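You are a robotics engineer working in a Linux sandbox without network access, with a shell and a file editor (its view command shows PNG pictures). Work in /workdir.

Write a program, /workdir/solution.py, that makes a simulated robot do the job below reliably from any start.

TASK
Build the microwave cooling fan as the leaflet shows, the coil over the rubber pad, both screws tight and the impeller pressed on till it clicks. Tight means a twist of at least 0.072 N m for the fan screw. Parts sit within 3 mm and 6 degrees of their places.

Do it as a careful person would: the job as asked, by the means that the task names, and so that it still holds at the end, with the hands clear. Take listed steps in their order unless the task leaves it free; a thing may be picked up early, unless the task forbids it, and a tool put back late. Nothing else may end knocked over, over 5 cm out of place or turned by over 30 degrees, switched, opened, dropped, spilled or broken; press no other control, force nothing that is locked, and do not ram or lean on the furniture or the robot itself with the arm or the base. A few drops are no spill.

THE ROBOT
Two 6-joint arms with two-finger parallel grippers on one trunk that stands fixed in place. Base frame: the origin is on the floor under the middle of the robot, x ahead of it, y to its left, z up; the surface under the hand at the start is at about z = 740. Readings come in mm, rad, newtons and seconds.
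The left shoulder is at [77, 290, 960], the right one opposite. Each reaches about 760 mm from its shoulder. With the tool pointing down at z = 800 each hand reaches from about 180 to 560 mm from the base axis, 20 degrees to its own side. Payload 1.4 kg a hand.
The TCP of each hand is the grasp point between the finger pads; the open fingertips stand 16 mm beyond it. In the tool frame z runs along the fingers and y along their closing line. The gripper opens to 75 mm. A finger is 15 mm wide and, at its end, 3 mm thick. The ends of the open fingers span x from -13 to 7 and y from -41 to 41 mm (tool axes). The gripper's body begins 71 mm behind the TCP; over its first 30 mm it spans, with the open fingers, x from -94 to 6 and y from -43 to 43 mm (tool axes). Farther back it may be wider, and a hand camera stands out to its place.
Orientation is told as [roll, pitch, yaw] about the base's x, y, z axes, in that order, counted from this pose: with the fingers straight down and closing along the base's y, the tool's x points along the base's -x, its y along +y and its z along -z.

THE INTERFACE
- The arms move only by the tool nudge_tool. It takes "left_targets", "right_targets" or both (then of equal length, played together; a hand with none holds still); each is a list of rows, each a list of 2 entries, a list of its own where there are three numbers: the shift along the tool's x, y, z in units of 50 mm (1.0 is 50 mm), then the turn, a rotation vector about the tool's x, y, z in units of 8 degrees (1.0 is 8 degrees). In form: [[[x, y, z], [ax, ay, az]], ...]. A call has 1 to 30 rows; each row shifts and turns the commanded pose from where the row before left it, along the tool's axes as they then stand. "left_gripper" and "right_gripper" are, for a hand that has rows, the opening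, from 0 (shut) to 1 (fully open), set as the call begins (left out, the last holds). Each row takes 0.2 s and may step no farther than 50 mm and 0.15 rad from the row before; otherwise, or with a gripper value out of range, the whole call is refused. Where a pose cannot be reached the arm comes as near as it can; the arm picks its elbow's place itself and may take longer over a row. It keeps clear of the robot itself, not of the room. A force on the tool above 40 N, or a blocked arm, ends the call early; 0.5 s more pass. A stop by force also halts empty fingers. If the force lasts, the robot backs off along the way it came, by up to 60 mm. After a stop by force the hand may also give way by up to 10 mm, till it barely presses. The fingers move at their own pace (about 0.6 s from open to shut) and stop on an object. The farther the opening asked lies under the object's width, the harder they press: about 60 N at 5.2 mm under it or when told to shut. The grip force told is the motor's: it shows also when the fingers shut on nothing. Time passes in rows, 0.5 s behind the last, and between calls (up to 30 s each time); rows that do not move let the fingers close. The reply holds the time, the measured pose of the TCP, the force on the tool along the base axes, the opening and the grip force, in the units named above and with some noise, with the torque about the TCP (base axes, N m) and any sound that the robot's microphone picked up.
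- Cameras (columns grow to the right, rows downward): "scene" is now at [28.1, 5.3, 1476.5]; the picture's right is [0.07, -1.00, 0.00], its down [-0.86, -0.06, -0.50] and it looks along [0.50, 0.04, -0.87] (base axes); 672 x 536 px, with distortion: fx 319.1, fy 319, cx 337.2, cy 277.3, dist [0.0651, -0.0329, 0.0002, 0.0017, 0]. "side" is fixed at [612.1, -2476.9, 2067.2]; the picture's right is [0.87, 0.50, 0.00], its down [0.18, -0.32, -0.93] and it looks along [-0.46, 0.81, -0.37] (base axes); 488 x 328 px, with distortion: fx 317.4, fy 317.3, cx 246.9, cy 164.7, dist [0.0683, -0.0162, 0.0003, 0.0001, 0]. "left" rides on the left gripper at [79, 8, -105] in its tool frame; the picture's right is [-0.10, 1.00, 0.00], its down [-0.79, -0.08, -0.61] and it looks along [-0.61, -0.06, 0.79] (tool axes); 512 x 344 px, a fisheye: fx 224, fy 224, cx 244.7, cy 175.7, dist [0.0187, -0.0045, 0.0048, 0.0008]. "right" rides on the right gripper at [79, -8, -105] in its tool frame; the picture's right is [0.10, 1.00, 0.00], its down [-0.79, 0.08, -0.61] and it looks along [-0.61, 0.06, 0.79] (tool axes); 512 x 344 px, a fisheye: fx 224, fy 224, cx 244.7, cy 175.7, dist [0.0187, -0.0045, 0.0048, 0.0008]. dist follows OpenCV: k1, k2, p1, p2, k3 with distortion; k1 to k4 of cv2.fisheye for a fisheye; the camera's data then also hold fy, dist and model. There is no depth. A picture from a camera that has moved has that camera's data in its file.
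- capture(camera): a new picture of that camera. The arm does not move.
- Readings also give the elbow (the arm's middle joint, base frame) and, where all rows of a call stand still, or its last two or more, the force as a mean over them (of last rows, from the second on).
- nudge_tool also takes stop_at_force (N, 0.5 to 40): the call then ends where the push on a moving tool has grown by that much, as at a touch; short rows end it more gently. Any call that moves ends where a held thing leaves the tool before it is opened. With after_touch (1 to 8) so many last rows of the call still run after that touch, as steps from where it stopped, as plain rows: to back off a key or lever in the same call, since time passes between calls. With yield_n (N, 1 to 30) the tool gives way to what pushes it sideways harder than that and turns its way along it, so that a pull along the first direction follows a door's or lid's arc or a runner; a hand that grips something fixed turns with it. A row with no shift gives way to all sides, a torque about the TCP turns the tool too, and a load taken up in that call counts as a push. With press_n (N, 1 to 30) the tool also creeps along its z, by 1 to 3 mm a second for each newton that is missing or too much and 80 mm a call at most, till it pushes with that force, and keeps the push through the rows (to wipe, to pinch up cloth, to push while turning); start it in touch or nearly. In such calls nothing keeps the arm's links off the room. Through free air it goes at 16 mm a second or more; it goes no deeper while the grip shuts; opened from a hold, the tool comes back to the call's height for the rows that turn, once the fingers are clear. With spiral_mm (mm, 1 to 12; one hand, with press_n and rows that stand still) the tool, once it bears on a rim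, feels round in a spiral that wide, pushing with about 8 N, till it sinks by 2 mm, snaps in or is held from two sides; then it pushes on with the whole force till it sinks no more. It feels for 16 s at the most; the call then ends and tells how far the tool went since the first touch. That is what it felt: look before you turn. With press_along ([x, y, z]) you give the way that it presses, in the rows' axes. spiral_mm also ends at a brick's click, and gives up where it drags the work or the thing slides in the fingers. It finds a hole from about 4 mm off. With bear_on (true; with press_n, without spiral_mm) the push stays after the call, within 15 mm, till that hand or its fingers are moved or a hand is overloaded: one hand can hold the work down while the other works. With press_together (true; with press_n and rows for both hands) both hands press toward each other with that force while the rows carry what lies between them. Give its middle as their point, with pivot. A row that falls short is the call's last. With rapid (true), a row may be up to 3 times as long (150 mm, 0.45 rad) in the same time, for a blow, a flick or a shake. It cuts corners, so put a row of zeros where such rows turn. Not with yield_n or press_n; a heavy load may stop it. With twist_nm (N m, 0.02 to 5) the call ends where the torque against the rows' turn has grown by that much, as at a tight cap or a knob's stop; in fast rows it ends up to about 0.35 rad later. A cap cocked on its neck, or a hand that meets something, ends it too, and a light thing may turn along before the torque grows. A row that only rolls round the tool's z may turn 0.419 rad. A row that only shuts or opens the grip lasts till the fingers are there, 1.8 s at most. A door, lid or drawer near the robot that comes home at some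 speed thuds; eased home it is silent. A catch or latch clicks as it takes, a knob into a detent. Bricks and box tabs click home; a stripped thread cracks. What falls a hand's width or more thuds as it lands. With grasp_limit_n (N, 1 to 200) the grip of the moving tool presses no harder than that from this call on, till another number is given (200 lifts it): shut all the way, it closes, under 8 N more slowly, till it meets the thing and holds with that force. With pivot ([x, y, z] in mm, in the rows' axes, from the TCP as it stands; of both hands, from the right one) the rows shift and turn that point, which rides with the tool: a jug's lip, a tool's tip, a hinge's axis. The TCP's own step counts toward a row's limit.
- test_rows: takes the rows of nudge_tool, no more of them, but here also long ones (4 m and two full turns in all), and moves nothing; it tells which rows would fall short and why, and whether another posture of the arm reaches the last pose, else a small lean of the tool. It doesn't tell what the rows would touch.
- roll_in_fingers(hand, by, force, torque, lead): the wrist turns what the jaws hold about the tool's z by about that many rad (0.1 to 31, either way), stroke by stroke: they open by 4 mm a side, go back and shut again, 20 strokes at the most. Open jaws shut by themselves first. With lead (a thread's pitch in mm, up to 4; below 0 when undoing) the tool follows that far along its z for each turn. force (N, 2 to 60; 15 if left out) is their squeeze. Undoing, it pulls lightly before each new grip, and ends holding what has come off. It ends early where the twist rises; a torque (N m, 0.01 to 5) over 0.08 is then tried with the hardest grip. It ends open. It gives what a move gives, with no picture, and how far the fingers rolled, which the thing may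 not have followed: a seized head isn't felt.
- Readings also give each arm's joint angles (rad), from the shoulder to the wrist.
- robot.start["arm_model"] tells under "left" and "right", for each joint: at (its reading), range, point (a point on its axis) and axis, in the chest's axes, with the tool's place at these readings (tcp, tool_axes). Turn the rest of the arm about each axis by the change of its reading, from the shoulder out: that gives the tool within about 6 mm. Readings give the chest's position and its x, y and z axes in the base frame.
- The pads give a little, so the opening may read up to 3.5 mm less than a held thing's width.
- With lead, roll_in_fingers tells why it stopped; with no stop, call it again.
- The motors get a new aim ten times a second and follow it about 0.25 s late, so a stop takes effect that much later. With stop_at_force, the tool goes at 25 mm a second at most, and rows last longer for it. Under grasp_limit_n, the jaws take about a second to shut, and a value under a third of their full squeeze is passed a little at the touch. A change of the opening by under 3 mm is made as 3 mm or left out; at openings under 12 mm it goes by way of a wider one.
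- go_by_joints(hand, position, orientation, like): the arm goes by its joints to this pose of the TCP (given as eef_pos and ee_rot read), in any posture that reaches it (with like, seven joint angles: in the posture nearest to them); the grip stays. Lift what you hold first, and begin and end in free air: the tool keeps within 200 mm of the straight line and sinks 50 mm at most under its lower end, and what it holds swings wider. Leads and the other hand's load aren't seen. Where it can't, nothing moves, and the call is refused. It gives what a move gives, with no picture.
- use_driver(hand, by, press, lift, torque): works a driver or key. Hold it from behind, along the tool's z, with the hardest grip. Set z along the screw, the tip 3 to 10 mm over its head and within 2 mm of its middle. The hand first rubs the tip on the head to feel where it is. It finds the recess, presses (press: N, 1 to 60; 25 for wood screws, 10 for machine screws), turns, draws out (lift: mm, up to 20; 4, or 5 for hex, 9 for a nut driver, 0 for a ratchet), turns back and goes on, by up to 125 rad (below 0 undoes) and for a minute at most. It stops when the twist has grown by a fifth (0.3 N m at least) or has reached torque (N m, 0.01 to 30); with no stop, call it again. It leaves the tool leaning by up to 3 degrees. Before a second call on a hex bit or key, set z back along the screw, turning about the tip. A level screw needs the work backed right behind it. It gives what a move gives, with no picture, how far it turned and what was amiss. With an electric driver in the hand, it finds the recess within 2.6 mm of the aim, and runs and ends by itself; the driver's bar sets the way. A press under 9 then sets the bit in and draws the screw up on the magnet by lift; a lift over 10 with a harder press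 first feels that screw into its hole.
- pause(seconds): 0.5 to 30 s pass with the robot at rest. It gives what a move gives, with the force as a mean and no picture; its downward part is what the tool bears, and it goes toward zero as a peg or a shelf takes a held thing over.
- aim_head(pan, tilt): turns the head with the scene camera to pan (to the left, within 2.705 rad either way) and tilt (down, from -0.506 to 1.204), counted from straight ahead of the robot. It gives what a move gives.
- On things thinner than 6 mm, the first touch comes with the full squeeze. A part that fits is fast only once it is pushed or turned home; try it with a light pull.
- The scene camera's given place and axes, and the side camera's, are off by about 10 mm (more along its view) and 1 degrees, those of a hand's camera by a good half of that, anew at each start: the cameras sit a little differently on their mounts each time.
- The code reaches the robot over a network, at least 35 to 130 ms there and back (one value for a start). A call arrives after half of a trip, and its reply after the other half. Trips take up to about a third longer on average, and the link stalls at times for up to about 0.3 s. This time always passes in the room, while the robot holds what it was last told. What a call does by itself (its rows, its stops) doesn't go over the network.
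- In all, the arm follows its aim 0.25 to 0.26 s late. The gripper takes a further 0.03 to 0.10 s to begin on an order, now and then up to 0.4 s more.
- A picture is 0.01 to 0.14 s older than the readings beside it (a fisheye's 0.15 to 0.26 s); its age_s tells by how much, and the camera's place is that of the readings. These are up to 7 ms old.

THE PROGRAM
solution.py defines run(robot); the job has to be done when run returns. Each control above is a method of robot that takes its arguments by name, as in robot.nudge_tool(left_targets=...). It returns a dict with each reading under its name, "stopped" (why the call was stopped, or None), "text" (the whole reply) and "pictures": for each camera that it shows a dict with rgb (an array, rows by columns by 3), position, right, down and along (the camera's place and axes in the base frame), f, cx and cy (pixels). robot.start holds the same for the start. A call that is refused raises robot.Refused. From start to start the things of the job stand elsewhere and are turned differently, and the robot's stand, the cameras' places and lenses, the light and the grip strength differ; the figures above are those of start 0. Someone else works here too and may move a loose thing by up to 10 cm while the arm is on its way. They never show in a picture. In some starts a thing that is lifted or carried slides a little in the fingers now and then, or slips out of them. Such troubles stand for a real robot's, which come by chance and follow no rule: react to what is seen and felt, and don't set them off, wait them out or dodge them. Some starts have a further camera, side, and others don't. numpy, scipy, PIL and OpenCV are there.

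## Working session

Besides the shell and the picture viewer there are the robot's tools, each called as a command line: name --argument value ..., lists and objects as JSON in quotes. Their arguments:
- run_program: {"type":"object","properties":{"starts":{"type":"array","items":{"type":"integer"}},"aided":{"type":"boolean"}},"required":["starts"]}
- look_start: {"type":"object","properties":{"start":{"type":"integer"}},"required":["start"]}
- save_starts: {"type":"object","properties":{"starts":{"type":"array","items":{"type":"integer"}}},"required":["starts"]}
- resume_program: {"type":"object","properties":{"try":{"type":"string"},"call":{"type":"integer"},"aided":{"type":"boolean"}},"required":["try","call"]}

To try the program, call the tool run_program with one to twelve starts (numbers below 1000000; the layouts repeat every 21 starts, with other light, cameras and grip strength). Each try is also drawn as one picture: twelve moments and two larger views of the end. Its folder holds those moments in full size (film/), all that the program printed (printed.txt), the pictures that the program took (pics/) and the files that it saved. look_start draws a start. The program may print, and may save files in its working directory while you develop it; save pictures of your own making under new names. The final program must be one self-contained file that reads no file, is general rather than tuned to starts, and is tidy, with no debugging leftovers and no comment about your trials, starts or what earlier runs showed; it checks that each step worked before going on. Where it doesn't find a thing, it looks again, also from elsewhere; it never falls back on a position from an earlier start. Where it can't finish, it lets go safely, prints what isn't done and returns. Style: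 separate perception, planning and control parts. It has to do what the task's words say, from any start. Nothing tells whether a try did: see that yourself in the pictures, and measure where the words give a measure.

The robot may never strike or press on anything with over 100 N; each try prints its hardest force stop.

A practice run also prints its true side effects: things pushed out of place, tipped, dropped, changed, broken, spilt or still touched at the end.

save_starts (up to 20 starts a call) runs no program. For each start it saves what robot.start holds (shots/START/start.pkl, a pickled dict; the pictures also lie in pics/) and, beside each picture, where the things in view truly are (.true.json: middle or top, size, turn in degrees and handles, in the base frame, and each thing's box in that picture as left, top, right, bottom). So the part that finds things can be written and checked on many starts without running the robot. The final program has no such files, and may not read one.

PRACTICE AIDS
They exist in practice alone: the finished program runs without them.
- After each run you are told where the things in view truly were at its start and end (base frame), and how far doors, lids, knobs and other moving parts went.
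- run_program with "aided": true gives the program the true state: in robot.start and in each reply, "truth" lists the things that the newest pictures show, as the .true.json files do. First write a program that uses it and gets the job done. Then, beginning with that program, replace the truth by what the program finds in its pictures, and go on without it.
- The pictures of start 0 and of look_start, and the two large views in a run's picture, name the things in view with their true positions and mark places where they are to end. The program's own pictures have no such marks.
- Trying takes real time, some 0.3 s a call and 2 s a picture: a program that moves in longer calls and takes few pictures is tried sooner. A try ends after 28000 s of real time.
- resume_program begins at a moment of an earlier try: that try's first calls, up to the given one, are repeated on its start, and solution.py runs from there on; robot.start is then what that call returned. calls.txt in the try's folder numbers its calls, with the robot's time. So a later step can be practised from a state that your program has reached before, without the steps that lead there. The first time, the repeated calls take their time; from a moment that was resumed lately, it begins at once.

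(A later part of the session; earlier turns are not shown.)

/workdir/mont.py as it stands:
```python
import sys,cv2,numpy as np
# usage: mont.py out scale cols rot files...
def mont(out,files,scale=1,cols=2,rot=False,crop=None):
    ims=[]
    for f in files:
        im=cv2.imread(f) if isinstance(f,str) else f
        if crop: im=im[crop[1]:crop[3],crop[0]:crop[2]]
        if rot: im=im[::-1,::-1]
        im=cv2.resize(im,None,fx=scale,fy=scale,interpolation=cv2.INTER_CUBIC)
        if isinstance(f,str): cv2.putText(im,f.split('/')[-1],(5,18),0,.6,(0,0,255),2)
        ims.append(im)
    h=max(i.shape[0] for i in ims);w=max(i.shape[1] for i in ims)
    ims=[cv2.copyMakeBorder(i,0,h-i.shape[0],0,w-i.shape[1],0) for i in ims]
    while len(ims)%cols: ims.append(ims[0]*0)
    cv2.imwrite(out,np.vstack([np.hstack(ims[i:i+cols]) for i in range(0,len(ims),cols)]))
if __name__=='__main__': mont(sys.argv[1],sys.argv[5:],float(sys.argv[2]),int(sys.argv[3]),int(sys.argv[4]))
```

```bash
cd /workdir && cat src/50_plan.py
```

```text
# ======================================================================
# Planning: free space
# ======================================================================

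class Relief:
    """The heights of all that stands on the bench, to keep the hands clear of it."""

    # Grades of clearance: the room (mm) round the fingers and round the hand's casing.
    GRADES = ((1.5, 5.0), (3.0, 8.0), (5.0, 12.0), (8.0, 16.0))
    PENALTY = np.array([np.inf, 3.0, 1.2, 0.3, 0.0])

    def __init__(self, things, clutter, vacated=None):
        self.heights = clutter.copy()
        for thing in things:
            points = apply(thing.frame, thing.part.shape.skin)
            np.maximum.at(self.heights, BENCH.cells(points), points[:, 2].astype(np.float32))
        if vacated is not None:
            footprint = np.zeros(BENCH.size, np.uint8)
            cells = BENCH.cells(apply(vacated.frame, vacated.part.shape.skin))
            footprint[cells] = 1
            self.heights[footprint > 0] = 0

    @lru_cache(maxsize=12)
    def widened(self, room):
        return cv2.dilate(self.heights, BENCH.disc(room + 0.6))

    def clears(self, points, room, headroom=0.25):
        """Whether points have this room beside them, and a share of it under them."""
        return (points[..., 2] > self.widened(room)[BENCH.cells(points)] + headroom * room).all(-1)

    def grade(self, tools, opening):
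        """From 0, where the hand would hit something, to 4, where it has ample room."""
        fingers, casing = apply(tools, Hand.finger_points(round(opening))), apply(tools, Hand.casing_points())
        above = casing[..., 2].min(-1) - TABLE_Z
        return sum(self.clears(fingers, near) & self.clears(casing, far, 0.8) & (above > far) for near, far in self.GRADES)


SHOULDER = np.eye(6)[1]
FOLDED = (-0.14, 2.06, 1.12, np.pi / 2, 0.0)


def joint_line(start, end):
    return np.linspace(start, end, 3 + int(np.abs(end - start).max() / 0.05))


def straight(calibration, start, end):
    """Joint angles along a straight line of the hand, or None where it is out of reach."""
    twist = to_twist(inverse(start) @ end)
    shares = np.linspace(0, 1, 3 + int(max(norm(twist[:3]), 300 * norm(twist[3:])) / 8))
    path, margins = calibration.joints(np.array([blend(start, end, share) for share in shares]))
    return path if margins.min() > 0.01 else None


def raised(calibration, tool, height):
    """The pose this much higher: straight up as far as that is in easy reach, and the rest by the shoulder."""
    shares = np.linspace(1, 0, 9)
    joints, margins = calibration.joints(np.array([moved(tool, share * height * UP) for share in shares]))
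    k = np.argmax(margins >= min(margins[-1], 0.07))
    return calibration.tool(joints[k] + SHOULDER * (1 - shares[k]) * height / calibration.kinematics.jacobian(joints[k])[2, 1])


def plan_transit(calibration, relief, start, end, opening, load=None):
    """A way from one posture to another that keeps the hand and its load over everything, or else the highest way."""
    def is_free(path, grade, room):
        tools = calibration.tool(path)
        points = apply(tools, Hand.finger_points(round(opening))[::9] if load is None else load.points)
        return (calibration.kinematics.margin(path).min() > least_margin and relief.grade(tools, opening).min() >= grade
                and relief.clears(points, room).all() and points[..., 2].min() > TABLE_Z + room)

    def ways(detour):
        for first, second in sorted(itertools.product((0.0, 0.08, 0.16, 0.28, 0.45), repeat=2), key=sum):
            stops = [start, start - first * SHOULDER, *detour, end - second * SHOULDER, end]
            up, *across, down = (joint_line(*pair) for pair in zip(stops, stops[1:]))
            yield up, np.vstack(across), down

    least_margin = min(0.015, *calibration.kinematics.margin(np.array([start, end]))) - 0.008
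    folded = [np.r_[np.clip(q[0], -0.9, 0.9), FOLDED] for q in (start, end)]
    for (grade, room), detour in itertools.product(((4, 14.0), (2, 8.0), (1, 2.0)), ([], folded)):
        for up, across, down in ways(detour):
            if is_free(across, grade, room) and (grade == 1 or is_free(np.vstack([up[1:], down[:-1]]), 1, 2.0)):
                return np.vstack([up, across, down])
    say('    NO FREE WAY') #DBG
    return np.vstack(max(ways(folded), key=lambda way: np.minimum(calibration.kinematics.margin(way[1]), 0).sum() * 1e3
                         + calibration.tool(way[1])[:, 2, 3].min()))


def plan_view(arm, target, relief, distance, earlier=()):
    """A posture in which the camera looks at the target, as unlike the earlier postures as may be; or None."""
    tools = (turn(2, HEADINGS)[:, None] @ turn(1, np.arange(-1.0, 0.4, 0.15)) @ TOOL_DOWN).reshape(-1, 4, 4)
    sight = unit(np.array([-0.2, 0.0, 1.0]))
    tools[:, :3, 3] = target - apply(tools, arm.calibration.mount[:3, 3] + distance * sight)
    joints, margins = arm.calibration.joints(tools)
    costs = 2 + 2 * (tools[:, 2, :3] @ sight) + 0.1 * norm(joints - arm.joints) + 0.03 / np.maximum(margins, 0.01)
    if len(earlier):
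        costs -= np.minimum(norm((joints[:, None] - earlier) * (2, 1, 1, 1, 1, 0.5)).min(1), 1.5)
    usable = (margins > 0.08) & (Hand.lowest(tools, Hand.FULL_OPENING) > TABLE_Z + 35)
    if usable.any():
        usable[usable] = relief.grade(moved(tools[usable], -20 * UP), Hand.FULL_OPENING) == 4
    return joints[usable][costs[usable].argmin()] if usable.any() else None


# ======================================================================
# Planning: grasps
# ======================================================================

@dataclass
class Grasp:
    """How a hand takes a thing: the thing's pose in the tool's frame, and how wide the fingers come."""

    arm: object
    thing: Thing
    grip: Grip
    in_hand: np.ndarray
    on_table: bool = False
    askew: float = 0.0
    opening: float = 0.0
    cost: float = 0.0

    @property
    def tool(self):
        return self.thing.frame @ inverse(self.in_hand)

    @property
    def bend(self):
        return self.arm.kinematics.bend(self.arm.calibration.joints(self.tool)[0])

    @property
    def span(self):
        """How wide the thing is between the open fingers."""
        points = apply(self.in_hand, self.thing.part.shape.skin)
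        return 2 * np.abs(points[np.abs(points[:, 0]) < 10, 1]).max() if self.askew else self.grip.width

    @property
    def held(self):
        """The thing's pose in the tool's frame once the fingers are shut."""
        return self.grip.squared(self.in_hand) if self.askew else self.in_hand


@dataclass
class Transfer:
    """A grasp and the pose to which it brings the thing: into its slot, or to a better place on the table.

    A grasp without a grip drags the thing there.
    """

    grasp: Grasp
    goal: np.ndarray
    cost: float
    relay: bool = False


PITCHES = np.r_[-0.8, -0.76, np.arange(-0.7, 0.75, 0.1)]
MOST_TILT = 0.83
PICK_HOVER = 32.0
PLACE_HOVER = 20.0
RELEASE_ROOM = 7.0
DRAG = 45.0
HANDY_SPOT = np.array([340.0, 0.0])


def closing_lines(frame, grip, rough):
    """The ways in which the pads may close."""
    if grip.axis is None:
        lines = np.c_[np.cos(HEADINGS), np.sin(HEADINGS)] @ frame[:3, :2].T
    else:
        lines = frame[:3, grip.axis] * np.array([[1]] if grip.one_way and not rough else [[1], [-1]])
    return lines[np.abs(lines[:, 2]) < 0.45]


def list_grasps(arm, thing, rough):
    grasps = []
    for grip in thing.part.grips:
        for askew, line in itertools.product(lattice(0.25, grip.swivel * rough)[:, 0], closing_lines(thing.frame, grip, rough)):
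            line = apply(turn(2, askew), line)
            down = unit(line * line[2] - UP)
            point = thing.middle if askew else apply(thing.frame, grip.point)
            tools = pose(np.c_[np.cross(line, down), line, down], point) @ turn(1, PITCHES) @ shift(*-Hand.PAD)
            depths = TABLE_Z - Hand.lowest(tools, grip.width)
            grasps += [Grasp(arm, thing, grip, inverse(moved(tool, depth * UP * (depth > -2))) @ thing.frame, depth > -2, askew)
                       for tool, depth in zip(tools, depths)]
    return grasps


def posture_cost(arm, tools, rise, precise=False):
    """What speaks against these poses of the hand, each with the line above it; infinite if out of reach."""
    joints, margins = arm.calibration.joints(tools)
    above, margins_above = arm.calibration.joints(moved(tools, rise * UP))
    margins = np.minimum(margins, margins_above)
    tilt = np.arccos(np.clip(-tools[..., 2, 2], -1, 1))
    stretch = np.maximum(1 - np.minimum(arm.kinematics.bend(joints), arm.kinematics.bend(above)) / 0.7, 0)
    wrung = np.maximum(np.abs(joints[..., 5]) - 1.6, 0)
    costs = 0.04 / np.maximum(margins, 0.025) + tilt ** 2 + (16 if precise else 4) * stretch ** 2 + 20 * wrung ** 2 + mishap_cost(arm, joints)
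    return np.where(margins > 0.025, costs, np.inf), joints


def mishap_cost(arm, joints):
    """Grows for postures like those in which something has gone wrong."""
    return sum(2.5 * np.exp(-norm((joints - mishap) / (0.15, 0.3, 0.5, 0.4, 0.4, 0.6)) ** 2) for mishap in arm.mishaps)


def usable_grasps(arm, thing, relief, rough=False):
    """The grasps that this arm reaches, each with the opening that leaves most room."""
    usable = []
    for (grip, askew), group in itertools.groupby(list_grasps(arm, thing, rough), lambda grasp: (grasp.grip, grasp.askew)):
        grasps = list(group)
        tools = thing.frame @ inverse(np.array([grasp.in_hand for grasp in grasps]))
        costs = posture_cost(arm, tools, PICK_HOVER)[0] + grip.cost + abs(askew)
        if thing.part is SCREW:
            rays = unit(thing.middle - (tools @ arm.calibration.mount)[:, :3, 3])
            costs += 6 * np.maximum(np.abs(rays @ thing.frame[:3, 2]) - 0.5, 0)
        near = np.flatnonzero(np.isfinite(costs))
        if len(near):
            openings = np.minimum(grasps[0].span + np.array([22, 15, 10]), Hand.FULL_OPENING)
            penalties = np.array([Relief.PENALTY[relief.grade(moved(tools[near], 2 * UP), opening)] for opening in openings])
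            usable += [replace(grasps[i], opening=openings[each.argmin()], cost=costs[i] + each.min())
                       for i, each in zip(near, penalties.T) if np.isfinite(each.min())]
    return usable


def plan_transfer(grasps, goals, relief, rise, goal_costs=0.0, precise=False):
    """The best pair of a grasp, all being by one arm, and a goal pose of the thing; or None."""
    if not grasps:
        return None
    tools = goals @ inverse(np.array([grasp.held for grasp in grasps]))[:, None]
    costs, joints = posture_cost(grasps[0].arm, tools, rise, precise)
    costs += np.array([grasp.cost for grasp in grasps])[:, None] + goal_costs
    if precise:
        tilts = np.arccos(np.clip(-tools[..., 2, 2], -1, 1))
        steep = np.maximum(tilts - 0.45, 0) * (grasps[0].thing.part is not SCREW)
        costs += np.where(tilts < MOST_TILT, 0.6 * np.cos(joints[..., 5]) ** 2 + 18 * steep ** 2, np.inf)
    widths = np.array([grasp.grip.width for grasp in grasps])
    best = Transfer(None, None, np.inf)
    order = np.argsort(costs, axis=None)[:3000]
    for batch in np.array_split(order, 1 + len(order) // 100):
        rows, columns = np.unravel_index(batch, costs.shape)
        totals = costs[rows, columns]
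        if not totals[0] < best.cost:
            break
        for width in set(widths[rows[np.isfinite(totals)]]):
            same = (widths[rows] == width) & np.isfinite(totals)
            opening = min(width + RELEASE_ROOM, Hand.FULL_OPENING)
            grades = relief.grade(moved(tools[rows[same], columns[same]], 4 * UP), opening)
            totals[same] += Relief.PENALTY[grades] * (0.6 if precise else 1)
        k = totals.argmin()
        if totals[k] < best.cost:
            best = Transfer(grasps[rows[k]], goals[columns[k]], totals[k])
    return best if best.grasp else None


def plan_fitting(grasps, slot, bench, relief):
    """The best way to bring a thing straight into its slot, or None."""
    angles = np.arange(0, 2 * np.pi - 0.01, slot.part.period) if slot.part.keyed else HEADINGS
    rise = bench.top + PLACE_HOVER - slot.seat
    return plan_transfer(grasps, bench.base.frame @ slot.frame @ turn(2, angles), relief, rise, precise=True)


def free_spots(bench, relief, radius, count):
    """Roomy places on the bare table that both arms reach well."""
    centres = BENCH.centres()
    room = depth_inside(bench.bare & (relief.heights == 0)) - radius
    costs = norm(centres - HANDY_SPOT) / 120 - np.minimum(room, 45) / 15 + 100 * (room < 12)
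    spots = []
    for _ in range(count):
        spots.append(centres[np.unravel_index(costs.argmin(), costs.shape)])
        costs[norm(centres - spots[-1]) < 110] = np.inf
    return spots


def lying(part, spot, yaw):
    """A part at rest on the table with its middle over this spot."""
    thing = Thing(part, planar(0, 0, yaw) @ part.rest)
    return Thing(part, moved(thing.frame, np.r_[spot - thing.middle[:2], 0]))


def present_grasp(arm):
    return Grasp(arm, arm.load.at(arm.tool), arm.load.grip, arm.load.in_hand)


def plan_parking(arm, bench):
    """A pose on the bare table for the load of this arm, or else the place from which it was taken."""
    part, relief = arm.load.part, bench.relief()
    spots = free_spots(bench, relief, part.shape.ball[1], 3)
    goals = np.array([lying(part, spot, yaw).frame for spot in spots for yaw in HEADINGS])
    transfer = plan_transfer([present_grasp(arm)], goals, relief, PICK_HOVER)
    return transfer.goal if transfer else arm.load.origin


def plan_relay(grasp_sets, arms, bench, relief, slot):
    """The best way to set a thing down where it is easier to bring into its slot, or None."""
    part, goals, goal_costs = slot.part, [], []
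    is_round = not part.keyed and lean(part.rest) < 1
    for spot in free_spots(bench, relief, part.shape.ball[1], 2):
        for index, yaw in enumerate(HEADINGS):
            thing = lying(part, spot, yaw)
            if index == 0 or not is_round:
                onward = cheapest(plan_fitting(usable_grasps(arm, thing, relief), slot, bench, relief) for arm in arms)
            goals.append(thing.frame)
            goal_costs.append(2 * onward.cost if onward else 24.0)
    best = cheapest(plan_transfer(grasps, np.array(goals), relief, PICK_HOVER, np.array(goal_costs)) for grasps in grasp_sets)
    return best and replace(best, relay=True, cost=0.5 * best.cost + 0.7)


def plan_drag(arm, thing, relief):
    """The best way to pull a small thing nearer with the shut fingers, set down behind it; or None."""
    outward, skin = unit((thing.middle - arm.kinematics.root) * (1, 1, 0)), apply(thing.frame, thing.part.shape.skin)
    pulls = np.linspace(0, DRAG, 4)[:, None] * outward
    if thing.radius > 35 or not relief.clears(skin + UP - pulls[1:, None], 3.0).all():
        return None
    far_side = ((skin - thing.middle) @ outward).max()
    behind = planar(*(thing.middle + (far_side + 7) * outward)[:2], np.arctan2(outward[1], outward[0]))
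    tools = behind @ turn(1, -np.arange(0.4, 1.0, 0.05))[:, None] @ turn(2, HEADINGS) @ TOOL_DOWN @ shift(0, 0, -Hand.TIP)
    tools = tools.reshape(-1, 4, 4)
    tools[:, 2, 3] += TABLE_Z - Hand.lowest(tools, 0)
    joints, margins = arm.calibration.joints(tools)
    grades = np.min([relief.grade(moved(tools, 2 * UP - pull), 0) for pull in pulls], 0)
    costs = 0.1 / np.maximum(margins, 0.015) + tools[:, 2, 2] + Relief.PENALTY[grades] + mishap_cost(arm, joints)
    costs[margins < 0.015] = np.inf
    if np.isfinite(costs.min()):
        grasp = Grasp(arm, thing, None, inverse(tools[costs.argmin()]) @ thing.frame, on_table=True)
        return Transfer(grasp, moved(thing.frame, -pulls[-1]), costs.min(), relay=True)
    return None


def plan_gathering(arms, bench):
    """A drag for a part that is out of easy reach, or will be once the assembly has grown; or None."""
    for thing in bench.loose:
        relief = bench.foreseen(thing.part).relief(thing, lenient=True)
        grasps = (grasp for arm in arms for grasp in usable_grasps(arm, thing, relief, rough=True))
        if not any(grasp.cost < 4.5 and grasp.bend > (0.7 if thing.radius < 12 else 0.55) for grasp in grasps):
            transfer = cheapest(plan_drag(arm, thing, bench.relief(thing, lenient=True)) for arm in arms)
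            if transfer:
                return transfer
    return None


def plan_clearing(arms, bench, thing, reach):
    """The best way to move aside a heavier loose part that lies within this reach of a thing, or None."""
    points = apply(thing.frame, thing.part.shape.skin[::5])
    for other in bench.loose:
        if other.part.mass > thing.part.mass and other.part.shape.distance(apply(inverse(other.frame), points)).min() < reach:
            relief, slot = bench.relief(other, lenient=True), next(slot for slot in LEAFLET if slot.part is other.part)
            transfer = plan_relay([usable_grasps(arm, other, relief, rough=True) for arm in arms], arms, bench, relief, slot)
            if transfer:
                return transfer
    return None


def plan_taking(arms, bench, things, slot, detours):
    """The best way to bring one of these things into the slot, or to a better place unless it has had its detours; or None."""
    options = []
    for lenient, relay in itertools.product((False, True), repeat=2):
        for thing in things:
            relief = bench.relief(thing, lenient)
            sets = [usable_grasps(arm, thing, relief, rough=relay) for arm in arms]
            best = (plan_relay(sets, arms, bench, relief, slot) if relay and any(sets) else
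                    cheapest(plan_fitting(grasps, slot, bench, relief) for grasps in sets))
            options.append(best and replace(best, cost=best.cost + lenient + 1.5 * detours * relay))
        if cheapest(options) and cheapest(options).cost < 2.2 + 1.5 * relay + lenient:
            break
    return cheapest(options)


def plan_fetch(arms, bench, slot, detours):
    """The best next move toward filling a slot, or None. What lies on the part is moved off it first."""
    things = [thing for thing in bench.loose if thing.part is slot.part]
    return (cheapest(plan_clearing(arms, bench, thing, 1.0) for thing in things)
            or plan_taking(arms, bench, things, slot, detours)
            or cheapest(plan_drag(arm, thing, bench.relief(thing, lenient=True)) for arm in arms for thing in things)
            or cheapest(plan_clearing(arms, bench, thing, 50.0) for thing in things))


def cheapest(transfers):
    return min(filter(None, transfers), key=lambda transfer: transfer.cost, default=None)


def least_seen(arm, bench, pictures):
    """The place on this arm's side of the bench where one more picture adds most."""
    centres = BENCH.centres()
    sharpness = np.sqrt(BENCH.fuse(pictures, [picture.clear for picture in pictures], BARE, 1)[1])
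    table = (cv2.blur(bench.bare.astype(np.float32), (41, 41)) > 0.4) & (norm(centres - bench.base.middle[:2]) < 440)
    own = table & (centres[..., 1] * np.sign(arm.kinematics.root[1]) > -20)
    gain = cv2.blur(own * np.maximum(1 - sharpness, 0) ** 2, (111, 111))
    gain[~own | (norm(centres - arm.kinematics.root[:2]) > 640)] = 0
    return np.r_[centres[np.unravel_index(gain.argmax(), gain.shape)], TABLE_Z]
```

```bash
cd /workdir && cat src/24_parts.py src/22_hand.py
```

```text
POST_X = 22.5
MOTOR_Y = -2.7
POST_TOP = 72.0
PLATE_TOP = 12.0
SHANK = 13.0
SCREW_HEAD = 4.6


def base_shape():
    shape = Shape(spacing=4.0).block(list(itertools.product((-69.2, 69.2), (-56.8, 56.8), (0, PLATE_TOP))))
    shape.rectangle((-69.2, 69.2), (-56.8, 56.8), PLATE_TOP, rounding=3)
    shape.rectangle((-35.3, 35.3), (-50.9, -38.6), PLATE_TOP)
    shape.box((-11.7, 11.7), (24.7, 40.0), (PLATE_TOP, 33.3))
    for x in (-POST_X, POST_X):
        shape.cylinder(x, MOTOR_Y, (PLATE_TOP, POST_TOP), 3.95, hole=1.9)
    return shape


def ring_shape(radius, hole):
    return Shape(1.5).cylinder(0, 0, (0.5, 9.75), radius, hole)


def bridge_shape(hole):
    shape = Shape().block(list(itertools.product((-29.5, 29.5), (-9, 9), (0, 8))))
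    for z in (0, 8):
        shape.rectangle((-30.5, 30.5), (-9, 9), z, rounding=5.2)
        for quarter, (x, y) in enumerate(((1, 1), (-1, 1), (-1, -1), (1, -1))):
            shape.circle(25.3 * x, 3.8 * y, z, 5.2, arc=(quarter * np.pi / 2, (quarter + 1) * np.pi / 2))
    return shape.circle(-POST_X, 0, 8, hole).circle(POST_X, 0, 8, hole)


def rotor_shape():
    shape = Shape().circle(0, 0, 81.5, 2.2).circle(0, 0, 41, 12.4)
    for zs, radius in (((0, 13), 3), ((13, 21), 6.3), ((21, 40), 13.4), ((41, 48.5), 6.25), ((48.5, 80.6), 3.05)):
        shape.cylinder(0, 0, zs, radius)
    return shape


def stator_shape():
    shape = Shape(2.5).box((-29.5, 29.5), (-20.5, 19.6), (0.1, 18), rounding=1).circle(0, 0, 18, 14.9)
    for side in (-1, 1):
        shape.circle(side * POST_X, 0, 18, 4.4)
        shape.box(sorted((side * 19.2, side * 29.5)), (19.6, 41.5), (0, 17.6))
        shape.box(sorted((side * 16.5, side * 19.2)), (20.7, 48.3), (-6.3, 23.5))
        shape.line((side * 6.3, 25, 23.3), (side * 6.3, 42, 23.3))
    return shape.block(list(itertools.product((-16.5, 16.5), (22.7, 46.3), (-4.7, 23))))


def screw_shape():
    return Shape(1.2).cylinder(0, 0, (0, SHANK), 2.2).cylinder(0, 0, (SHANK, SHANK + SCREW_HEAD), 4.3)


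def impeller_shape():
    shape = Shape(3.0).cylinder(0, 0, (0, 26), 11.3)
    radii, angles, heights = np.array([(11.3, -0.61, 3.3), (29.4, -0.51, 3.3), (48.1, -0.40, 3.3), (52.2, -0.16, 6.6),
                                       (52.2, 0.21, 11.8), (48.4, 0.45, 15.1), (29.4, 0.40, 15.1), (11.3, 0.35, 15.1)]).T
    for blade in np.arange(5) * 0.4 * np.pi:
        outline = np.c_[radii * np.cos(angles + blade), radii * np.sin(angles + blade), heights]
        shape.line(*outline).block(np.vstack([outline - 1.5 * UP, outline - 2.0 * UP]))
    return shape


@dataclass(frozen=True)
class Grip:
    """Where the pads meet a part. The closing line is its x or y axis (0, 1), or any way across a round part.

    To merely bring the part nearer, a grip may be taken the other way round even if it is for one way only,
    and the line may be askew by the swivel: the part turns as the fingers shut.
    """

    point: tuple
    width: float
    axis: int = None
    cost: float = 0.0
    swivel: float = 0.0
    one_way: bool = False

    def squared(self, in_hand):
        """The part's pose in the tool's frame once the pads have centred it and squared it up."""
        axes, closing = in_hand[:3, :3], np.array([0.0, 1.0, 0.0])
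        across = unit(closing - axes[1, 2] * axes[:, 2]) if self.axis is None else axes[:, self.axis]
        squaring = unit(np.cross(across * np.sign(across[1]), closing)) * np.arccos(min(abs(across[1]), 1))
        point = apply(in_hand, self.point)
        return pose(rotation(squaring), point * (1, 0, 1)) @ shift(*-point) @ in_hand


@dataclass(frozen=True)
class Colour:
    """Ranges of brightness, redness and blueness, counted from the bare table's."""

    brightness: tuple = (-9, 9)
    redness: tuple = (-9, 9)
    blueness: tuple = (-9, 9)


BARE = Colour((-0.45, 0.3), (-0.05, 0.06), (-0.07, 0.055))
STEEL = Colour((-0.5, 9), (-0.18, 0), (0.12, 0.32))
IRON = Colour((-1.4, 0), (-0.18, 0.02), (0.08, 0.35))
GREY = Colour((-1.6, 9), (-0.16, 0.04), (0.04, 0.3))
CREAM = Colour((0.1, 9), (-0.16, 0), (0.05, 0.19))
BLACK = Colour((-9, -0.95), (-0.2, 0.15), (-0.1, 0.4))
BLUE = Colour(blueness=(0.33, 9))
RED = Colour(redness=(0.33, 9), blueness=(-0.15, 9))
WOOD = Colour((-0.8, 0.4), (0.08, 0.3), (-0.45, -0.1))
YELLOW = Colour(blueness=(-9, -0.3))


@dataclass(frozen=True)
class Patch:
    """A part's colour as seen from above, at which height it shows, and over which range of the part's y."""

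    colour: Colour
    height: float
    ys: tuple = (-99, 99)


@dataclass(eq=False)
class Part:
    """A kind of part. Its origin is the middle of its underside, where it meets its guide."""

    name: str
    shape: Shape
    patches: tuple
    grips: tuple = ()
    period: float = 0.0
    mass: float = 0.01
    soft: bool = False
    rest: np.ndarray = field(default_factory=lambda: np.eye(4))

    @property
    def keyed(self):
        """Whether it has to be turned the right way to fit."""
        return self.period >= np.pi


BRIDGE_GRIPS = (Grip((0, 0, 4), 18, axis=1, swivel=1.0), Grip((0, 0, 4), 61, axis=0, cost=0.5))
RING_GRIPS = (Grip((0, 0, 5), 14),)

BASE = Part("base", base_shape(), (Patch(STEEL, PLATE_TOP),), period=2 * np.pi)
GROMMET = Part("grommet", ring_shape(8.9, 4.4), (Patch(BLACK, 6),), (Grip((0, 0, 5), 18),), soft=True)
SPACER = Part("spacer", ring_shape(6.8, 4.55), (Patch(YELLOW, 6),), RING_GRIPS)
COLLAR = Part("collar", ring_shape(6.9, 3.5), (Patch(RED, 6),), RING_GRIPS)
FLAT_BRIDGE = Part("flat bridge", bridge_shape(4.5).circle(0, 0, 8, 5.6).circle(0, 0, 8, 3.4), (Patch(STEEL, 7),),
                   BRIDGE_GRIPS, np.pi, 0.03)
BLUE_BRIDGE = Part("blue bridge", bridge_shape(2.9).cylinder(0, 0, (8, 12), 7.8, hole=3.2), (Patch(BLUE, 7),),
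                   BRIDGE_GRIPS, np.pi, 0.03)
ROTOR = Part("rotor", rotor_shape(), (Patch(GREY, 28), Patch(GREY, 37)), (Grip((0, 0, 60), 6),), mass=0.08)
STATOR = Part("stator", stator_shape(), (Patch(IRON, 20, (-21, 18)), Patch(YELLOW, 27, (23, 45))),
              (Grip((0, 7, 10), 59, axis=0), Grip((0, 14, 10), 69, axis=1, cost=2.0)), 2 * np.pi, 0.3,
              rest=shift(0, 0, 3.0) @ turn(0, 0.145))
SCREW = Part("screw", screw_shape(), (Patch(GREY, 4),), (Grip((0, 0, 16.5), 8.6, axis=1, swivel=1.5, one_way=True),),
             rest=shift(0, 0, 3.6) @ turn(1, 1.38) @ shift(0, 0, -9))
IMPELLER = Part("impeller", impeller_shape(), (Patch(CREAM, 10),), (Grip((0, 0, 23), 22.6),), 0.4 * np.pi, 0.03)


@dataclass(frozen=True)
class Slot:
    """A part's place: what guides it in, its x on the base, its height where it meets the guide and when home.

    Of the depths under the guide's top, down to the first the part may still rest on it, and from the second
    it is surely in. It may then meet a further guide.
    """

    part: Part
    guide: Part
    x: float
    entry: float
    seat: float
    depths: tuple = (4.5, 4.5)
    then: "Slot" = None

    @property
    def frame(self):
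        return shift(self.x, MOTOR_Y, self.seat)


def on_both_posts(part, guide, *heights):
    return [Slot(part, guide, x, *heights) for x in (-POST_X, POST_X)]


SHAFT_TOP = 99.3
BRIDGE_TOP = 76.0
SCREW_HOME = 61.6
THREAD_PITCH = 0.8
LEAFLET = [
    *on_both_posts(GROMMET, BASE, POST_TOP, 12),
    Slot(FLAT_BRIDGE, BASE, 0, POST_TOP, 22),
    *on_both_posts(SPACER, BASE, POST_TOP, 30),
    Slot(ROTOR, FLAT_BRIDGE, 0, 30, 17.8),
    Slot(STATOR, BASE, 0, POST_TOP, 40),
    *on_both_posts(SPACER, BASE, POST_TOP, 58),
    Slot(BLUE_BRIDGE, ROTOR, 0, SHAFT_TOP, 68, then=Slot(BLUE_BRIDGE, BASE, 0, POST_TOP, 68, (0.8, 0.8))),
    *on_both_posts(SCREW, BLUE_BRIDGE, BRIDGE_TOP, 66, (2.0, 6.0)),
    Slot(COLLAR, ROTOR, 0, SHAFT_TOP, 80),
    Slot(IMPELLER, ROTOR, 0, SHAFT_TOP, 90, (2.2, 2.2)),
]


@dataclass(eq=False)
class Thing:
    """One part, where it is thought to be."""

    part: Part
    frame: np.ndarray

    @property
    def middle(self):
        return apply(self.frame, self.part.shape.ball[0])

    @property
    def radius(self):
        return self.part.shape.ball[1]

    @property
    def upright(self):
        """A frame in the thing, at its middle, with the axes of the room."""
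        return pose(self.frame[:3, :3].T, self.part.shape.ball[0])

    def swung(self, angles):
        """Twists of the thing about the vertical through its middle."""
        return self.upright @ turn(2, angles) @ inverse(self.upright)

class Hand:
    """The gripper in the tool's frame."""

    TIP = 16.0
    FRONT = 6.5
    BACK = -4.2
    SKIN = 1.0
    PAD = np.array([0.0, 0.0, 12.0])
    FULL_OPENING = 75.0
    # Up the finger: z, its thickness, the x of its back edge and how far its inner face recedes.
    PROFILE = np.array([[TIP, 2.65, BACK, 0.0], [4.0, 4.75, -15.5, 0.0], [-12.0, 7.55, -30.0, 0.9],
                        [-29.0, 14.6, -45.2, 1.9], [-50.0, 23.2, -64.0, 3.0], [-58.0, 24.5, -72.0, 3.0]])
    CASING = [((-94, 7), (-45, 45), (-101, -70)), ((-78, -10), (-34, 34), (-235, -101)), ((-76, 7), (-45, 45), (-70, -57)),
              ((55, 102), (-31, 31), (-142, -90)), ((-10, 75), (-22, 22), (-150, -122))]
    CORNERS = np.array([corner for extent in CASING for corner in itertools.product(*extent)], float)

    @classmethod
    def finger(cls, opening, side, levels):
        """Corners of one finger, four at each of the chosen levels of the profile."""
        return np.array([[(x, side * (opening / 2 + y), z) for x, y in
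                          ((cls.FRONT, gap), (cls.FRONT, thick), (back, thick), (back, gap))]
                         for z, thick, back, gap in cls.PROFILE[levels]])

    @classmethod
    @lru_cache(maxsize=64)
    def shape(cls, opening):
        shape = Shape()
        for side in (-1, 1):
            corners = cls.finger(opening, side, slice(None))
            shape.block(corners[:3].reshape(-1, 3)).block(corners[2:].reshape(-1, 3))
            shape.line(corners[0, 0], *corners[:5, 1])
            if opening > 30:
                shape.line(corners[0, 0], *corners[:4, 3])
        wide = max(45, opening / 2 + 25)
        shape.block(list(itertools.product((-94, 7), (-wide, wide), (-72, -57))))
        shape.block(list(itertools.product((-12, 7), (-opening / 2 - 1, opening / 2 + 1), (-57, -45))))
        for extent in cls.CASING[:2]:
            shape.block(list(itertools.product(*extent)))
        return shape

    @classmethod
    @lru_cache(maxsize=64)
    def finger_points(cls, opening):
        """Points all over the fingers, densest at their ends."""
        points = []
        for side in (-1, 1):
            corners = cls.finger(opening, side, slice(None))
            for z in np.r_[16:-12:-4, -12:-60:-7.5]:
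                ring = np.apply_along_axis(lambda c: np.interp(-z, -cls.PROFILE[:, 0], c), 0, corners)
                spacing = 4 + (cls.TIP - z) / 14
                points += [ring, *(between(a, b, spacing) for a, b in zip(ring, np.roll(ring, 1, 0)))]
        return np.vstack(points)

    @classmethod
    @lru_cache(maxsize=1)
    def casing_points(cls):
        points = []
        for extent in cls.CASING:
            grid = np.meshgrid(*(np.linspace(a, b, 2 + int((b - a) / 16)) for a, b in extent), indexing="ij")
            grid = np.stack(grid, -1).reshape(-1, 3)
            points.append(grid[(grid[..., None] == extent).any((1, 2))])
        return np.vstack(points)

    @classmethod
    def lowest(cls, tools, opening):
        """The height of the lowest corner of the fingertips."""
        corners = np.vstack([cls.finger(opening, side, [0])[0] for side in (-1, 1)]) + (0, 0, cls.SKIN)
        return apply(tools, corners)[..., 2].min(-1)
```

```bash
cd /workdir && ls dev && cat dev/c.py dev/m.py | head -80 && ls runs 2>/dev/null | tail -3; ls -d */ | head -30
```

```text
c.py
calib.py
d2.py
d3.py
d4.py
d5.py
d9.py
dims1.py
e1.py
e2.py
e3.py
e4.py
e5.py
e6.py
e7.py
e8.py
ed.py
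f1.py
f2.py
f3.py
f4.py
f5.py
f6.py
f7.py
fake.py
g1.py
g2.py
g3.py
g4.py
g5.py
g6.py
h1.py
j2.py
jl.py
kin0.py
lib0.py
load.py
m.py
p1.py
p10.py
p11.py
p12.py
p13.py
p2.py
p3.py
p4.py
p5.py
p6.py
p7.py
p8.py
p9.py
q1.py
q2.py
q3.py
q4.py
q5.py
q6.py
q7.py
q8.py
q9.py
r1.py
r2.py
r3.py
r4.py
r5.py
r6.py
rec.py
s.py
s1.py
sl.sh
st.py
tools.py
tr.py
truth.py
u1.py
u2.py
u3.py
u4.py
u5.py
u6.py
vis0.py
w1.py
x0.py
xp.py
# c.py RUN FROM TO [exclude regex]: the log between two call numbers
import sys,re,os,glob
run,a,b=sys.argv[1],int(sys.argv[2]),int(sys.argv[3]); ex=sys.argv[4] if len(sys.argv)>4 else r'^  ~|wrist|  land'
d='/workdir/runs/'+run; d=d if os.path.isdir(d) else glob.glob(d+'*')[0]
n=0
for l in open(d+'/say.txt'):
    m=re.search(r'\[(\d+)\]',l)
    if m and m.start()<14: n=int(m.group(1))
    if a<=n<=b and not re.search(ex,l): print(re.sub(' +',' ',l.rstrip())[:int(os.environ.get('W',170))])
import sys,glob,cv2
sys.path.insert(0,'/workdir')
from mont import mont
# m.py COLS SCALE start:call[-call][/tag] ... (run from env R)
import os,pickle
R=os.environ.get('R','024'); ims=[]
for a in sys.argv[3:]:
    s,c=a.split(':'); c=[int(x) for x in c.split('-')]
    for f in sorted(glob.glob(f'/workdir/runs/{R}_start{s}/seen/*.jpg')):
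        if c[0]<=int(os.path.basename(f)[:4])<=c[-1]: ims.append(cv2.imread(f))
mont('/workdir/v/a.png',ims,float(sys.argv[2]),int(sys.argv[1]))
027_start312
027_start313
027_start314
claims/
dev/
pics/
runs/
shots/
src/
src_024/
src_026/
start0/
store/
v/
```

```bash
cd /workdir && cat dev/rec.py dev/r5.py dev/load.py dev/g1.py; cat build.sh
```

```text
import pickle as _pickle, zlib as _zlib, os as _os, time as _time
np.set_printoptions(precision=2,suppress=True,linewidth=170)
class Recorder:
    def __init__(s,robot): s._r=robot; s.start=robot.start; s.Refused=robot.Refused; s.log=[]; s.first=0; s.truth=robot.start.get('truth'); s.all=[]; s.note()
    def note(s):
        for t in s.truth or []:
            s.all=[o for o in s.all if o['name']!=t['name'] or norm(np.array(o['centre'])-t['centre'])>6]+[t]
    def __getattr__(s,name):
        def call(**k):
            r=getattr(s._r,name)(**k); s.log.append((name,k,{a:b for a,b in r.items() if a not in('pictures',)}))
            extra=[l for l in r['text'].split('\n') if l and 'joints allow' not in l and not l.startswith(('left_','right_','chest','head','t:','truth','The truth'))]
            extra=[l for l in extra if "stops so far" not in l]
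            if extra and name!="capture": say('    >>',now(),name,' | '.join(extra)[:330])
            if r.get('t',0)>CAP[0]: CAP[0]=1e9; raise RuntimeError('time cap')
            if r.get('truth'): s.truth=r['truth']; s.note()
            return r
        return call
    def save(s): _pickle.dump((s.start,s.log),open('log.pkl','wb'))
def true_things(truth,name):
    truth=truth['things'] if isinstance(truth,dict) else truth
    return [planar(*t['centre'][:2],np.radians(t['yaw'])) for t in truth if t['name']==name]
_out=[]
def say(*a):
    if not _out: _out.append(open('say.txt','w'))
    print(*a,file=_out[0],flush=True)
PARTS={p.name:p for p in list(globals().values()) if isinstance(p,Part)}
class _P(_pickle.Pickler):
    def persistent_id(s,o):
        if isinstance(o,Recorder): return 'robot'
        if isinstance(o,type) and globals().get(o.__name__) is o and o.__module__==Recorder.__module__: return o.__name__
        if 'PARTS' in globals() and isinstance(o,Part): return 'part:'+o.name
        if isinstance(o,np.ndarray) and o.dtype==np.uint8 and o.ndim==3 and o.size>3e5:
            h='%08x%08x'%(_zlib.crc32(o.tobytes()),_zlib.adler32(o.tobytes())); p=f'/workdir/store/{h}.npy'
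            if not _os.path.exists(p): np.save(p,o)
            return 'rgb:'+h
    def reducer_override(s,o):
        if type(o).__module__==Recorder.__module__ and not isinstance(o,type) and hasattr(o,'__dict__') and not callable(o):
            return _copyreg._reconstructor,(type(o),object,None),{k:v for k,v in vars(o).items() if k not in('tones','clear','skin','ball','reply','heard')}|({'heard':''} if hasattr(o,'heard') else {})
        return NotImplemented
import copyreg as _copyreg
def checkpoint(robot,name,state):
    _P(open(f'ck_{name}.pkl','wb')).dump(state); say('CHECKPOINT',name,'call',robot.first+len(robot.log),'t',max([r.get('t',0) for _,_,r in robot.log[-9:]]+[0]),'cpu %.0f'%_time.process_time())
def restore(robot,path):
    class U(_pickle.Unpickler):
        def persistent_load(s,i): return robot if i=='robot' else np.load(f'/workdir/store/{i[4:]}.npy') if i.startswith('rgb:') else PARTS[i[5:]] if i.startswith('part:') else globals()[i]
    return U(open(path,'rb')).load()

import os as _os
def claim():
    for i in range(99):
        try: _os.mkdir(f'/workdir/claims/{i}'); return i
        except FileExistsError: pass

DBG=[]; SEEN=[]; ROBOT=[]
def now(): return '[%d]'%(ROBOT[0].first+len(ROBOT[0].log)) if ROBOT else ''
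def seen(tag,sight,fit,before,*more):
    if not ROBOT: return
    d=fit.frame[:3,3]-before[:3,3]; r=rotation_vector(fit.frame[:3,:3]@before[:3,:3].T)
    say('  ~',now(),tag,'q%.2f n%d'%(fit.quality,fit.count),'d',d.round(1),(r*1e3).round().astype(int),*more)
    im=draw([(sight,fit.frame)],size=300,pad=14); cv2.putText(im,now()+tag,(2,12),0,.42,(0,0,255),1); _os.makedirs('seen',exist_ok=True); SEEN.append(tag); n='seen/%04d_%03d'%(ROBOT[0].first+len(ROBOT[0].log),len(SEEN)); cv2.imwrite(n+'.jpg',im); _P(open(n+'.pkl','wb')).dump((tag,sight,fit,before))
def draw(items,scale=4,pad=12,size=None,gamma=.7,flip=True):
    """items: (sight, frame)"""
    pts=[s.edges(M)[1:] for s,M in items]; rgb=items[0][0].picture.rgb
    A=np.vstack([p for p,_ in pts]+[np.empty((0,2))])
    if not len(A): A=np.array([[0,0],[512,344]])
    lo=np.maximum(A.min(0)-pad,0).astype(int); hi=np.minimum(A.max(0)+pad,[512,344]).astype(int)
    if size: scale=size/(hi-lo).max()
    im=cv2.resize((255*(rgb[lo[1]:hi[1],lo[0]:hi[0],::-1]/255.)**gamma).astype(np.uint8),None,fx=scale,fy=scale,interpolation=cv2.INTER_CUBIC)
    for (px,n),col in zip(pts,[(0,255,0),(255,0,255),(255,255,0),(0,0,255)]*9):
        for p,m in zip((px-lo+.5)*scale-.5,n):
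            t=np.array([m[1],-m[0]])*1.5; cv2.line(im,tuple(np.rint((p-t)*8).astype(int)),tuple(np.rint((p+t)*8).astype(int)),col,1,cv2.LINE_AA,3)
    return np.ascontiguousarray(im[::-1,::-1]) if flip else im

NAMES={'rubber grommet':GROMMET,'brass spacer':SPACER,'thrust collar':COLLAR,'flat bearing bridge':FLAT_BRIDGE,'blue bearing bridge':BLUE_BRIDGE,'fan rotor':ROTOR,'fan stator':STATOR,'fan impeller':IMPELLER,'fan screw':SCREW,'fan base':BASE}
def report(robot,reach=75):
    """true poses, in the base's frame, of what is near the base"""
    B=[t for t in robot.truth or [] if t['name']=='fan base']
    if not B: return say('   truth: no base in view')
    F=inverse(planar(*B[0]['centre'][:2],np.radians(B[0]['yaw']))); out=[]
    for t in robot.truth:
        p=apply(F,t['centre'])
        if norm(p[:2])<reach and t is not B[0]: out.append('%s(%.0f %.0f %.0f y%d t%d)'%(t['name'].split()[-1],*p,(t['yaw']-B[0]['yaw']+180)%360-180,t['tilt']))
    say('   truth: base',B[0]['centre'],B[0]['yaw'],B[0]['tilt'],*out)
def screws(robot,z=790): return ' '.join('(z%d y%d t%d)'%(t['centre'][2]-740,t['yaw'],t['tilt']) for t in robot.truth or [] if t['name']=='fan screw' and t['centre'][2]>z)
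SQUEEZES=[14,20,20]
CAP=[2400]
import resource as _resource, traceback as _tb
_run, _persist, _survey = run, persist, survey
def survey(crew):
    CREW.append(crew); _survey(crew); checkpoint(ROBOT[0],'0',crew); say('missing',[p.name for p in Bench.SEARCH_ORDER if crew.bench.missing(p)])
def persist(crew, step, *a):
    _persist(crew, step, *a); report(ROBOT[0]); checkpoint(ROBOT[0],str(LEAFLET.index(a[0])+1)+'t'*(step is tighten) if a else 'g',crew)
CREW=[]
def run(robot):
    robot=Recorder(robot); ROBOT.append(robot)
    try: _run(robot)
    except Exception: say('CRASH',_tb.format_exc()); print('CRASH')
    finally:
        say('END rss %d MB'%(_resource.getrusage(0).ru_maxrss/1024)); report(robot); robot.save()
        if CREW: checkpoint(robot,'end',CREW[0])
import runpy,sys
exec(open('/workdir/solution.py').read())
if 'Recorder' not in globals(): exec(open('/workdir/dev/rec.py').read())
exec(open('/workdir/dev/tools.py').read())
def rundir(run): return f'/workdir/runs/{run}' if _os.path.isdir(f'/workdir/runs/{run}') else glob.glob(f'/workdir/runs/{run}*')[0]
def runlog(run): return pickle.load(open(rundir(run)+'/log.pkl','rb'))
def ck(run,name): return restore(None,rundir(run)+f'/ck_{name}.pkl')
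exec(open('/workdir/dev/load.py').read())
def tilt(T): return np.arccos(-T[2,2])*np.sign(T[2,0]+1e-9)
def get(k):
    if '_' in k: c=ck(k,'0'); arms,b,P=c.arms,c.bench,c.pictures
    else:
        arms,b,T=ck(f'016_start{k}','bench'); A,P,_=ck(f'016_start{k}','survey')
        for p in P: p.arm=arms[p.arm.side]; p._values=None
        arms=list(arms.values())
    b.built={}
    for a in arms: a.mishaps=[]; a.anchor=None
    b.loose=[t for t in b.loose if t.part is not SCREW]; b.find(SCREW,P); b.clutter,b.bare=map_clutter(P,b.things)
    return arms,b,P
if __name__=='__main__':
  for k in sys.argv[1:]:
    arms,b,P=get(k); t0=time.process_time(); print('LAYOUT',k,b.base.frame[:2,3],'%.2f'%heading(b.base.frame))
    for _ in range(4):
        tr=plan_gathering(arms,b)
        if not tr: break
        print('  DRAG',tr.grasp.thing.part.name,tr.grasp.arm.side,tr.grasp.thing.middle,tr.cost); tr.grasp.thing.frame=tr.goal
    for slot in LEAFLET:
        for _ in range(3):
            tr=plan_fetch(arms,b,slot,_)
            if not tr: print('  %-12s NONE'%slot.part.name,[t.middle for t in b.loose if t.part is slot.part]); break
            g=tr.grasp; tool=tr.goal@inverse(g.held); q=g.arm.calibration.joints(tool)[0]
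            if tr.cost>3.0: print('  %-12s %s %s cost %.1f (pick %.1f open %d askew %.2f bend %.2f) tilt pick %.2f place %.2f J6 %.1f bend %.2f grip %d'%(slot.part.name,g.arm.side[0],'RELAY' if tr.relay else '',tr.cost,g.cost,g.opening,g.askew,g.arm.kinematics.bend(g.arm.calibration.joints(g.tool)[0]),tilt(g.tool),tilt(tool),q[5],g.arm.kinematics.bend(g.arm.calibration.joints(moved(tool,(b.top+20-slot.seat)*UP))[0]),g.grip.width if g.grip else -1),g.thing.middle[:2].round(),tr.goal[:2,3].round())
            b.remove(g.thing)
            if not tr.relay: break
            b.loose.append(Thing(g.thing.part,tr.goal))
        b.built[slot]=Thing(slot.part,slot.frame)
    print('  cpu %.1f'%(time.process_time()-t0))
#!/bin/bash
# build.sh [dev files...]: concatenates the sources
rm -rf claims; mkdir claims
cat src/*.py "$@" > solution.py; python -c "import solution"
```

```bash
cd /workdir && for s in 306 308 314 304; do echo == $s; grep -n "TROUBLE\|CHECKPOINT" runs/027_start$s/say.txt | cut -c1-110 | awk '/TROUBLE/{print; next}{printf "%s ", $2":"$4}END{print ""}'; done; tail -12 runs/027_start308/printed.txt | cut -c1-300; ls runs/027_start308
```

```text
== 306
0:69 g:69 1:94 2:123 3:154 4:183 5:208 6:228 7:250 8:271 9:299 321:[318] TROUBLE the blue bridge is not where it was
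588:[587] TROUBLE the blue bridge does not go onto the base
626:[645] TROUBLE the fingers do not come down round the blue bridge
654:[679] TROUBLE the fingers do not come down round the blue bridge
659:[685] TROUBLE the blue bridge is not where it was
664:[716] TROUBLE the blue bridge is not where it was
669:[726] TROUBLE the blue bridge is not where it was
671:[776] TROUBLE no blue bridge lies within reach
end:780 
== 308
0:68 g:68 1:101 2:140 3:165 4:191 5:213 6:232 7:252 8:275 9:322 10:362 11:412 483:[445] TROUBLE the screw has passed beside its hole
12:476 11t:641 681:[732] TROUBLE the fingers have missed the screw's head
723:[795] TROUBLE the fingers have missed the screw's head
759:[859] TROUBLE the right hand has lost its hold
773:[885] TROUBLE the fingers have missed the screw's head
786:[908] TROUBLE the fingers have missed the screw's head
797:[929] TROUBLE the fingers have missed the screw's head
810:[950] TROUBLE the right hand has lost its hold
824:[976] TROUBLE the right hand has lost its hold
end:981 
== 314
0:68 g:68 1:100 153:[189] TROUBLE the grommet does not go onto the base
2:221 3:278 4:301 5:324 6:344 7:365 8:397 9:437 10:469 11:511 12:579 713:[712] TROUBLE the fingers have missed the screw's head
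11t:742 816:[873] TROUBLE the fingers have missed the screw's head
846:[927] TROUBLE the fingers have missed the screw's head
12t:983 13:1013 14:1044 end:1048 
== 304
0:70 g:83 1:105 43:[107] TROUBLE the grommet is not where it was
47:[116] TROUBLE the left arm does not reach there
2:187 3:224 4:246 5:274 6:294 7:329 8:351 9:381 10:417 11:455 476:[480] TROUBLE the right arm does not reach there
484:[493] TROUBLE the screw is not where it was
520:[546] TROUBLE the screw is not where it was
528:[583] TROUBLE the screw is not where it was
536:[619] TROUBLE the screw is not where it was
544:[655] TROUBLE the screw is not where it was
552:[691] TROUBLE the screw is not where it was
560:[727] TROUBLE the screw is not where it was
end:731 
Trouble: the screw has passed beside its hole.
Trouble: the fingers have missed the screw's head.
Trouble: the fingers have missed the screw's head.
Trouble: the right hand has lost its hold.
Trouble: the fingers have missed the screw's head.
Trouble: the fingers have missed the screw's head.
Trouble: the fingers have missed the screw's head.
Trouble: the right hand has lost its hold.
Trouble: the right hand has lost its hold.
Given up, as the right hand has lost its hold. Not done: tighten a screw; fit the collar; fit the impeller.
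calls.txt
ck_0.pkl
ck_1.pkl
ck_10.pkl
ck_11.pkl
ck_11t.pkl
ck_12.pkl
ck_2.pkl
ck_3.pkl
ck_4.pkl
ck_5.pkl
ck_6.pkl
ck_7.pkl
ck_8.pkl
ck_9.pkl
ck_end.pkl
ck_g.pkl
film
film.png
log.pkl
pics
printed.txt
say.txt
seen
solution.py
```

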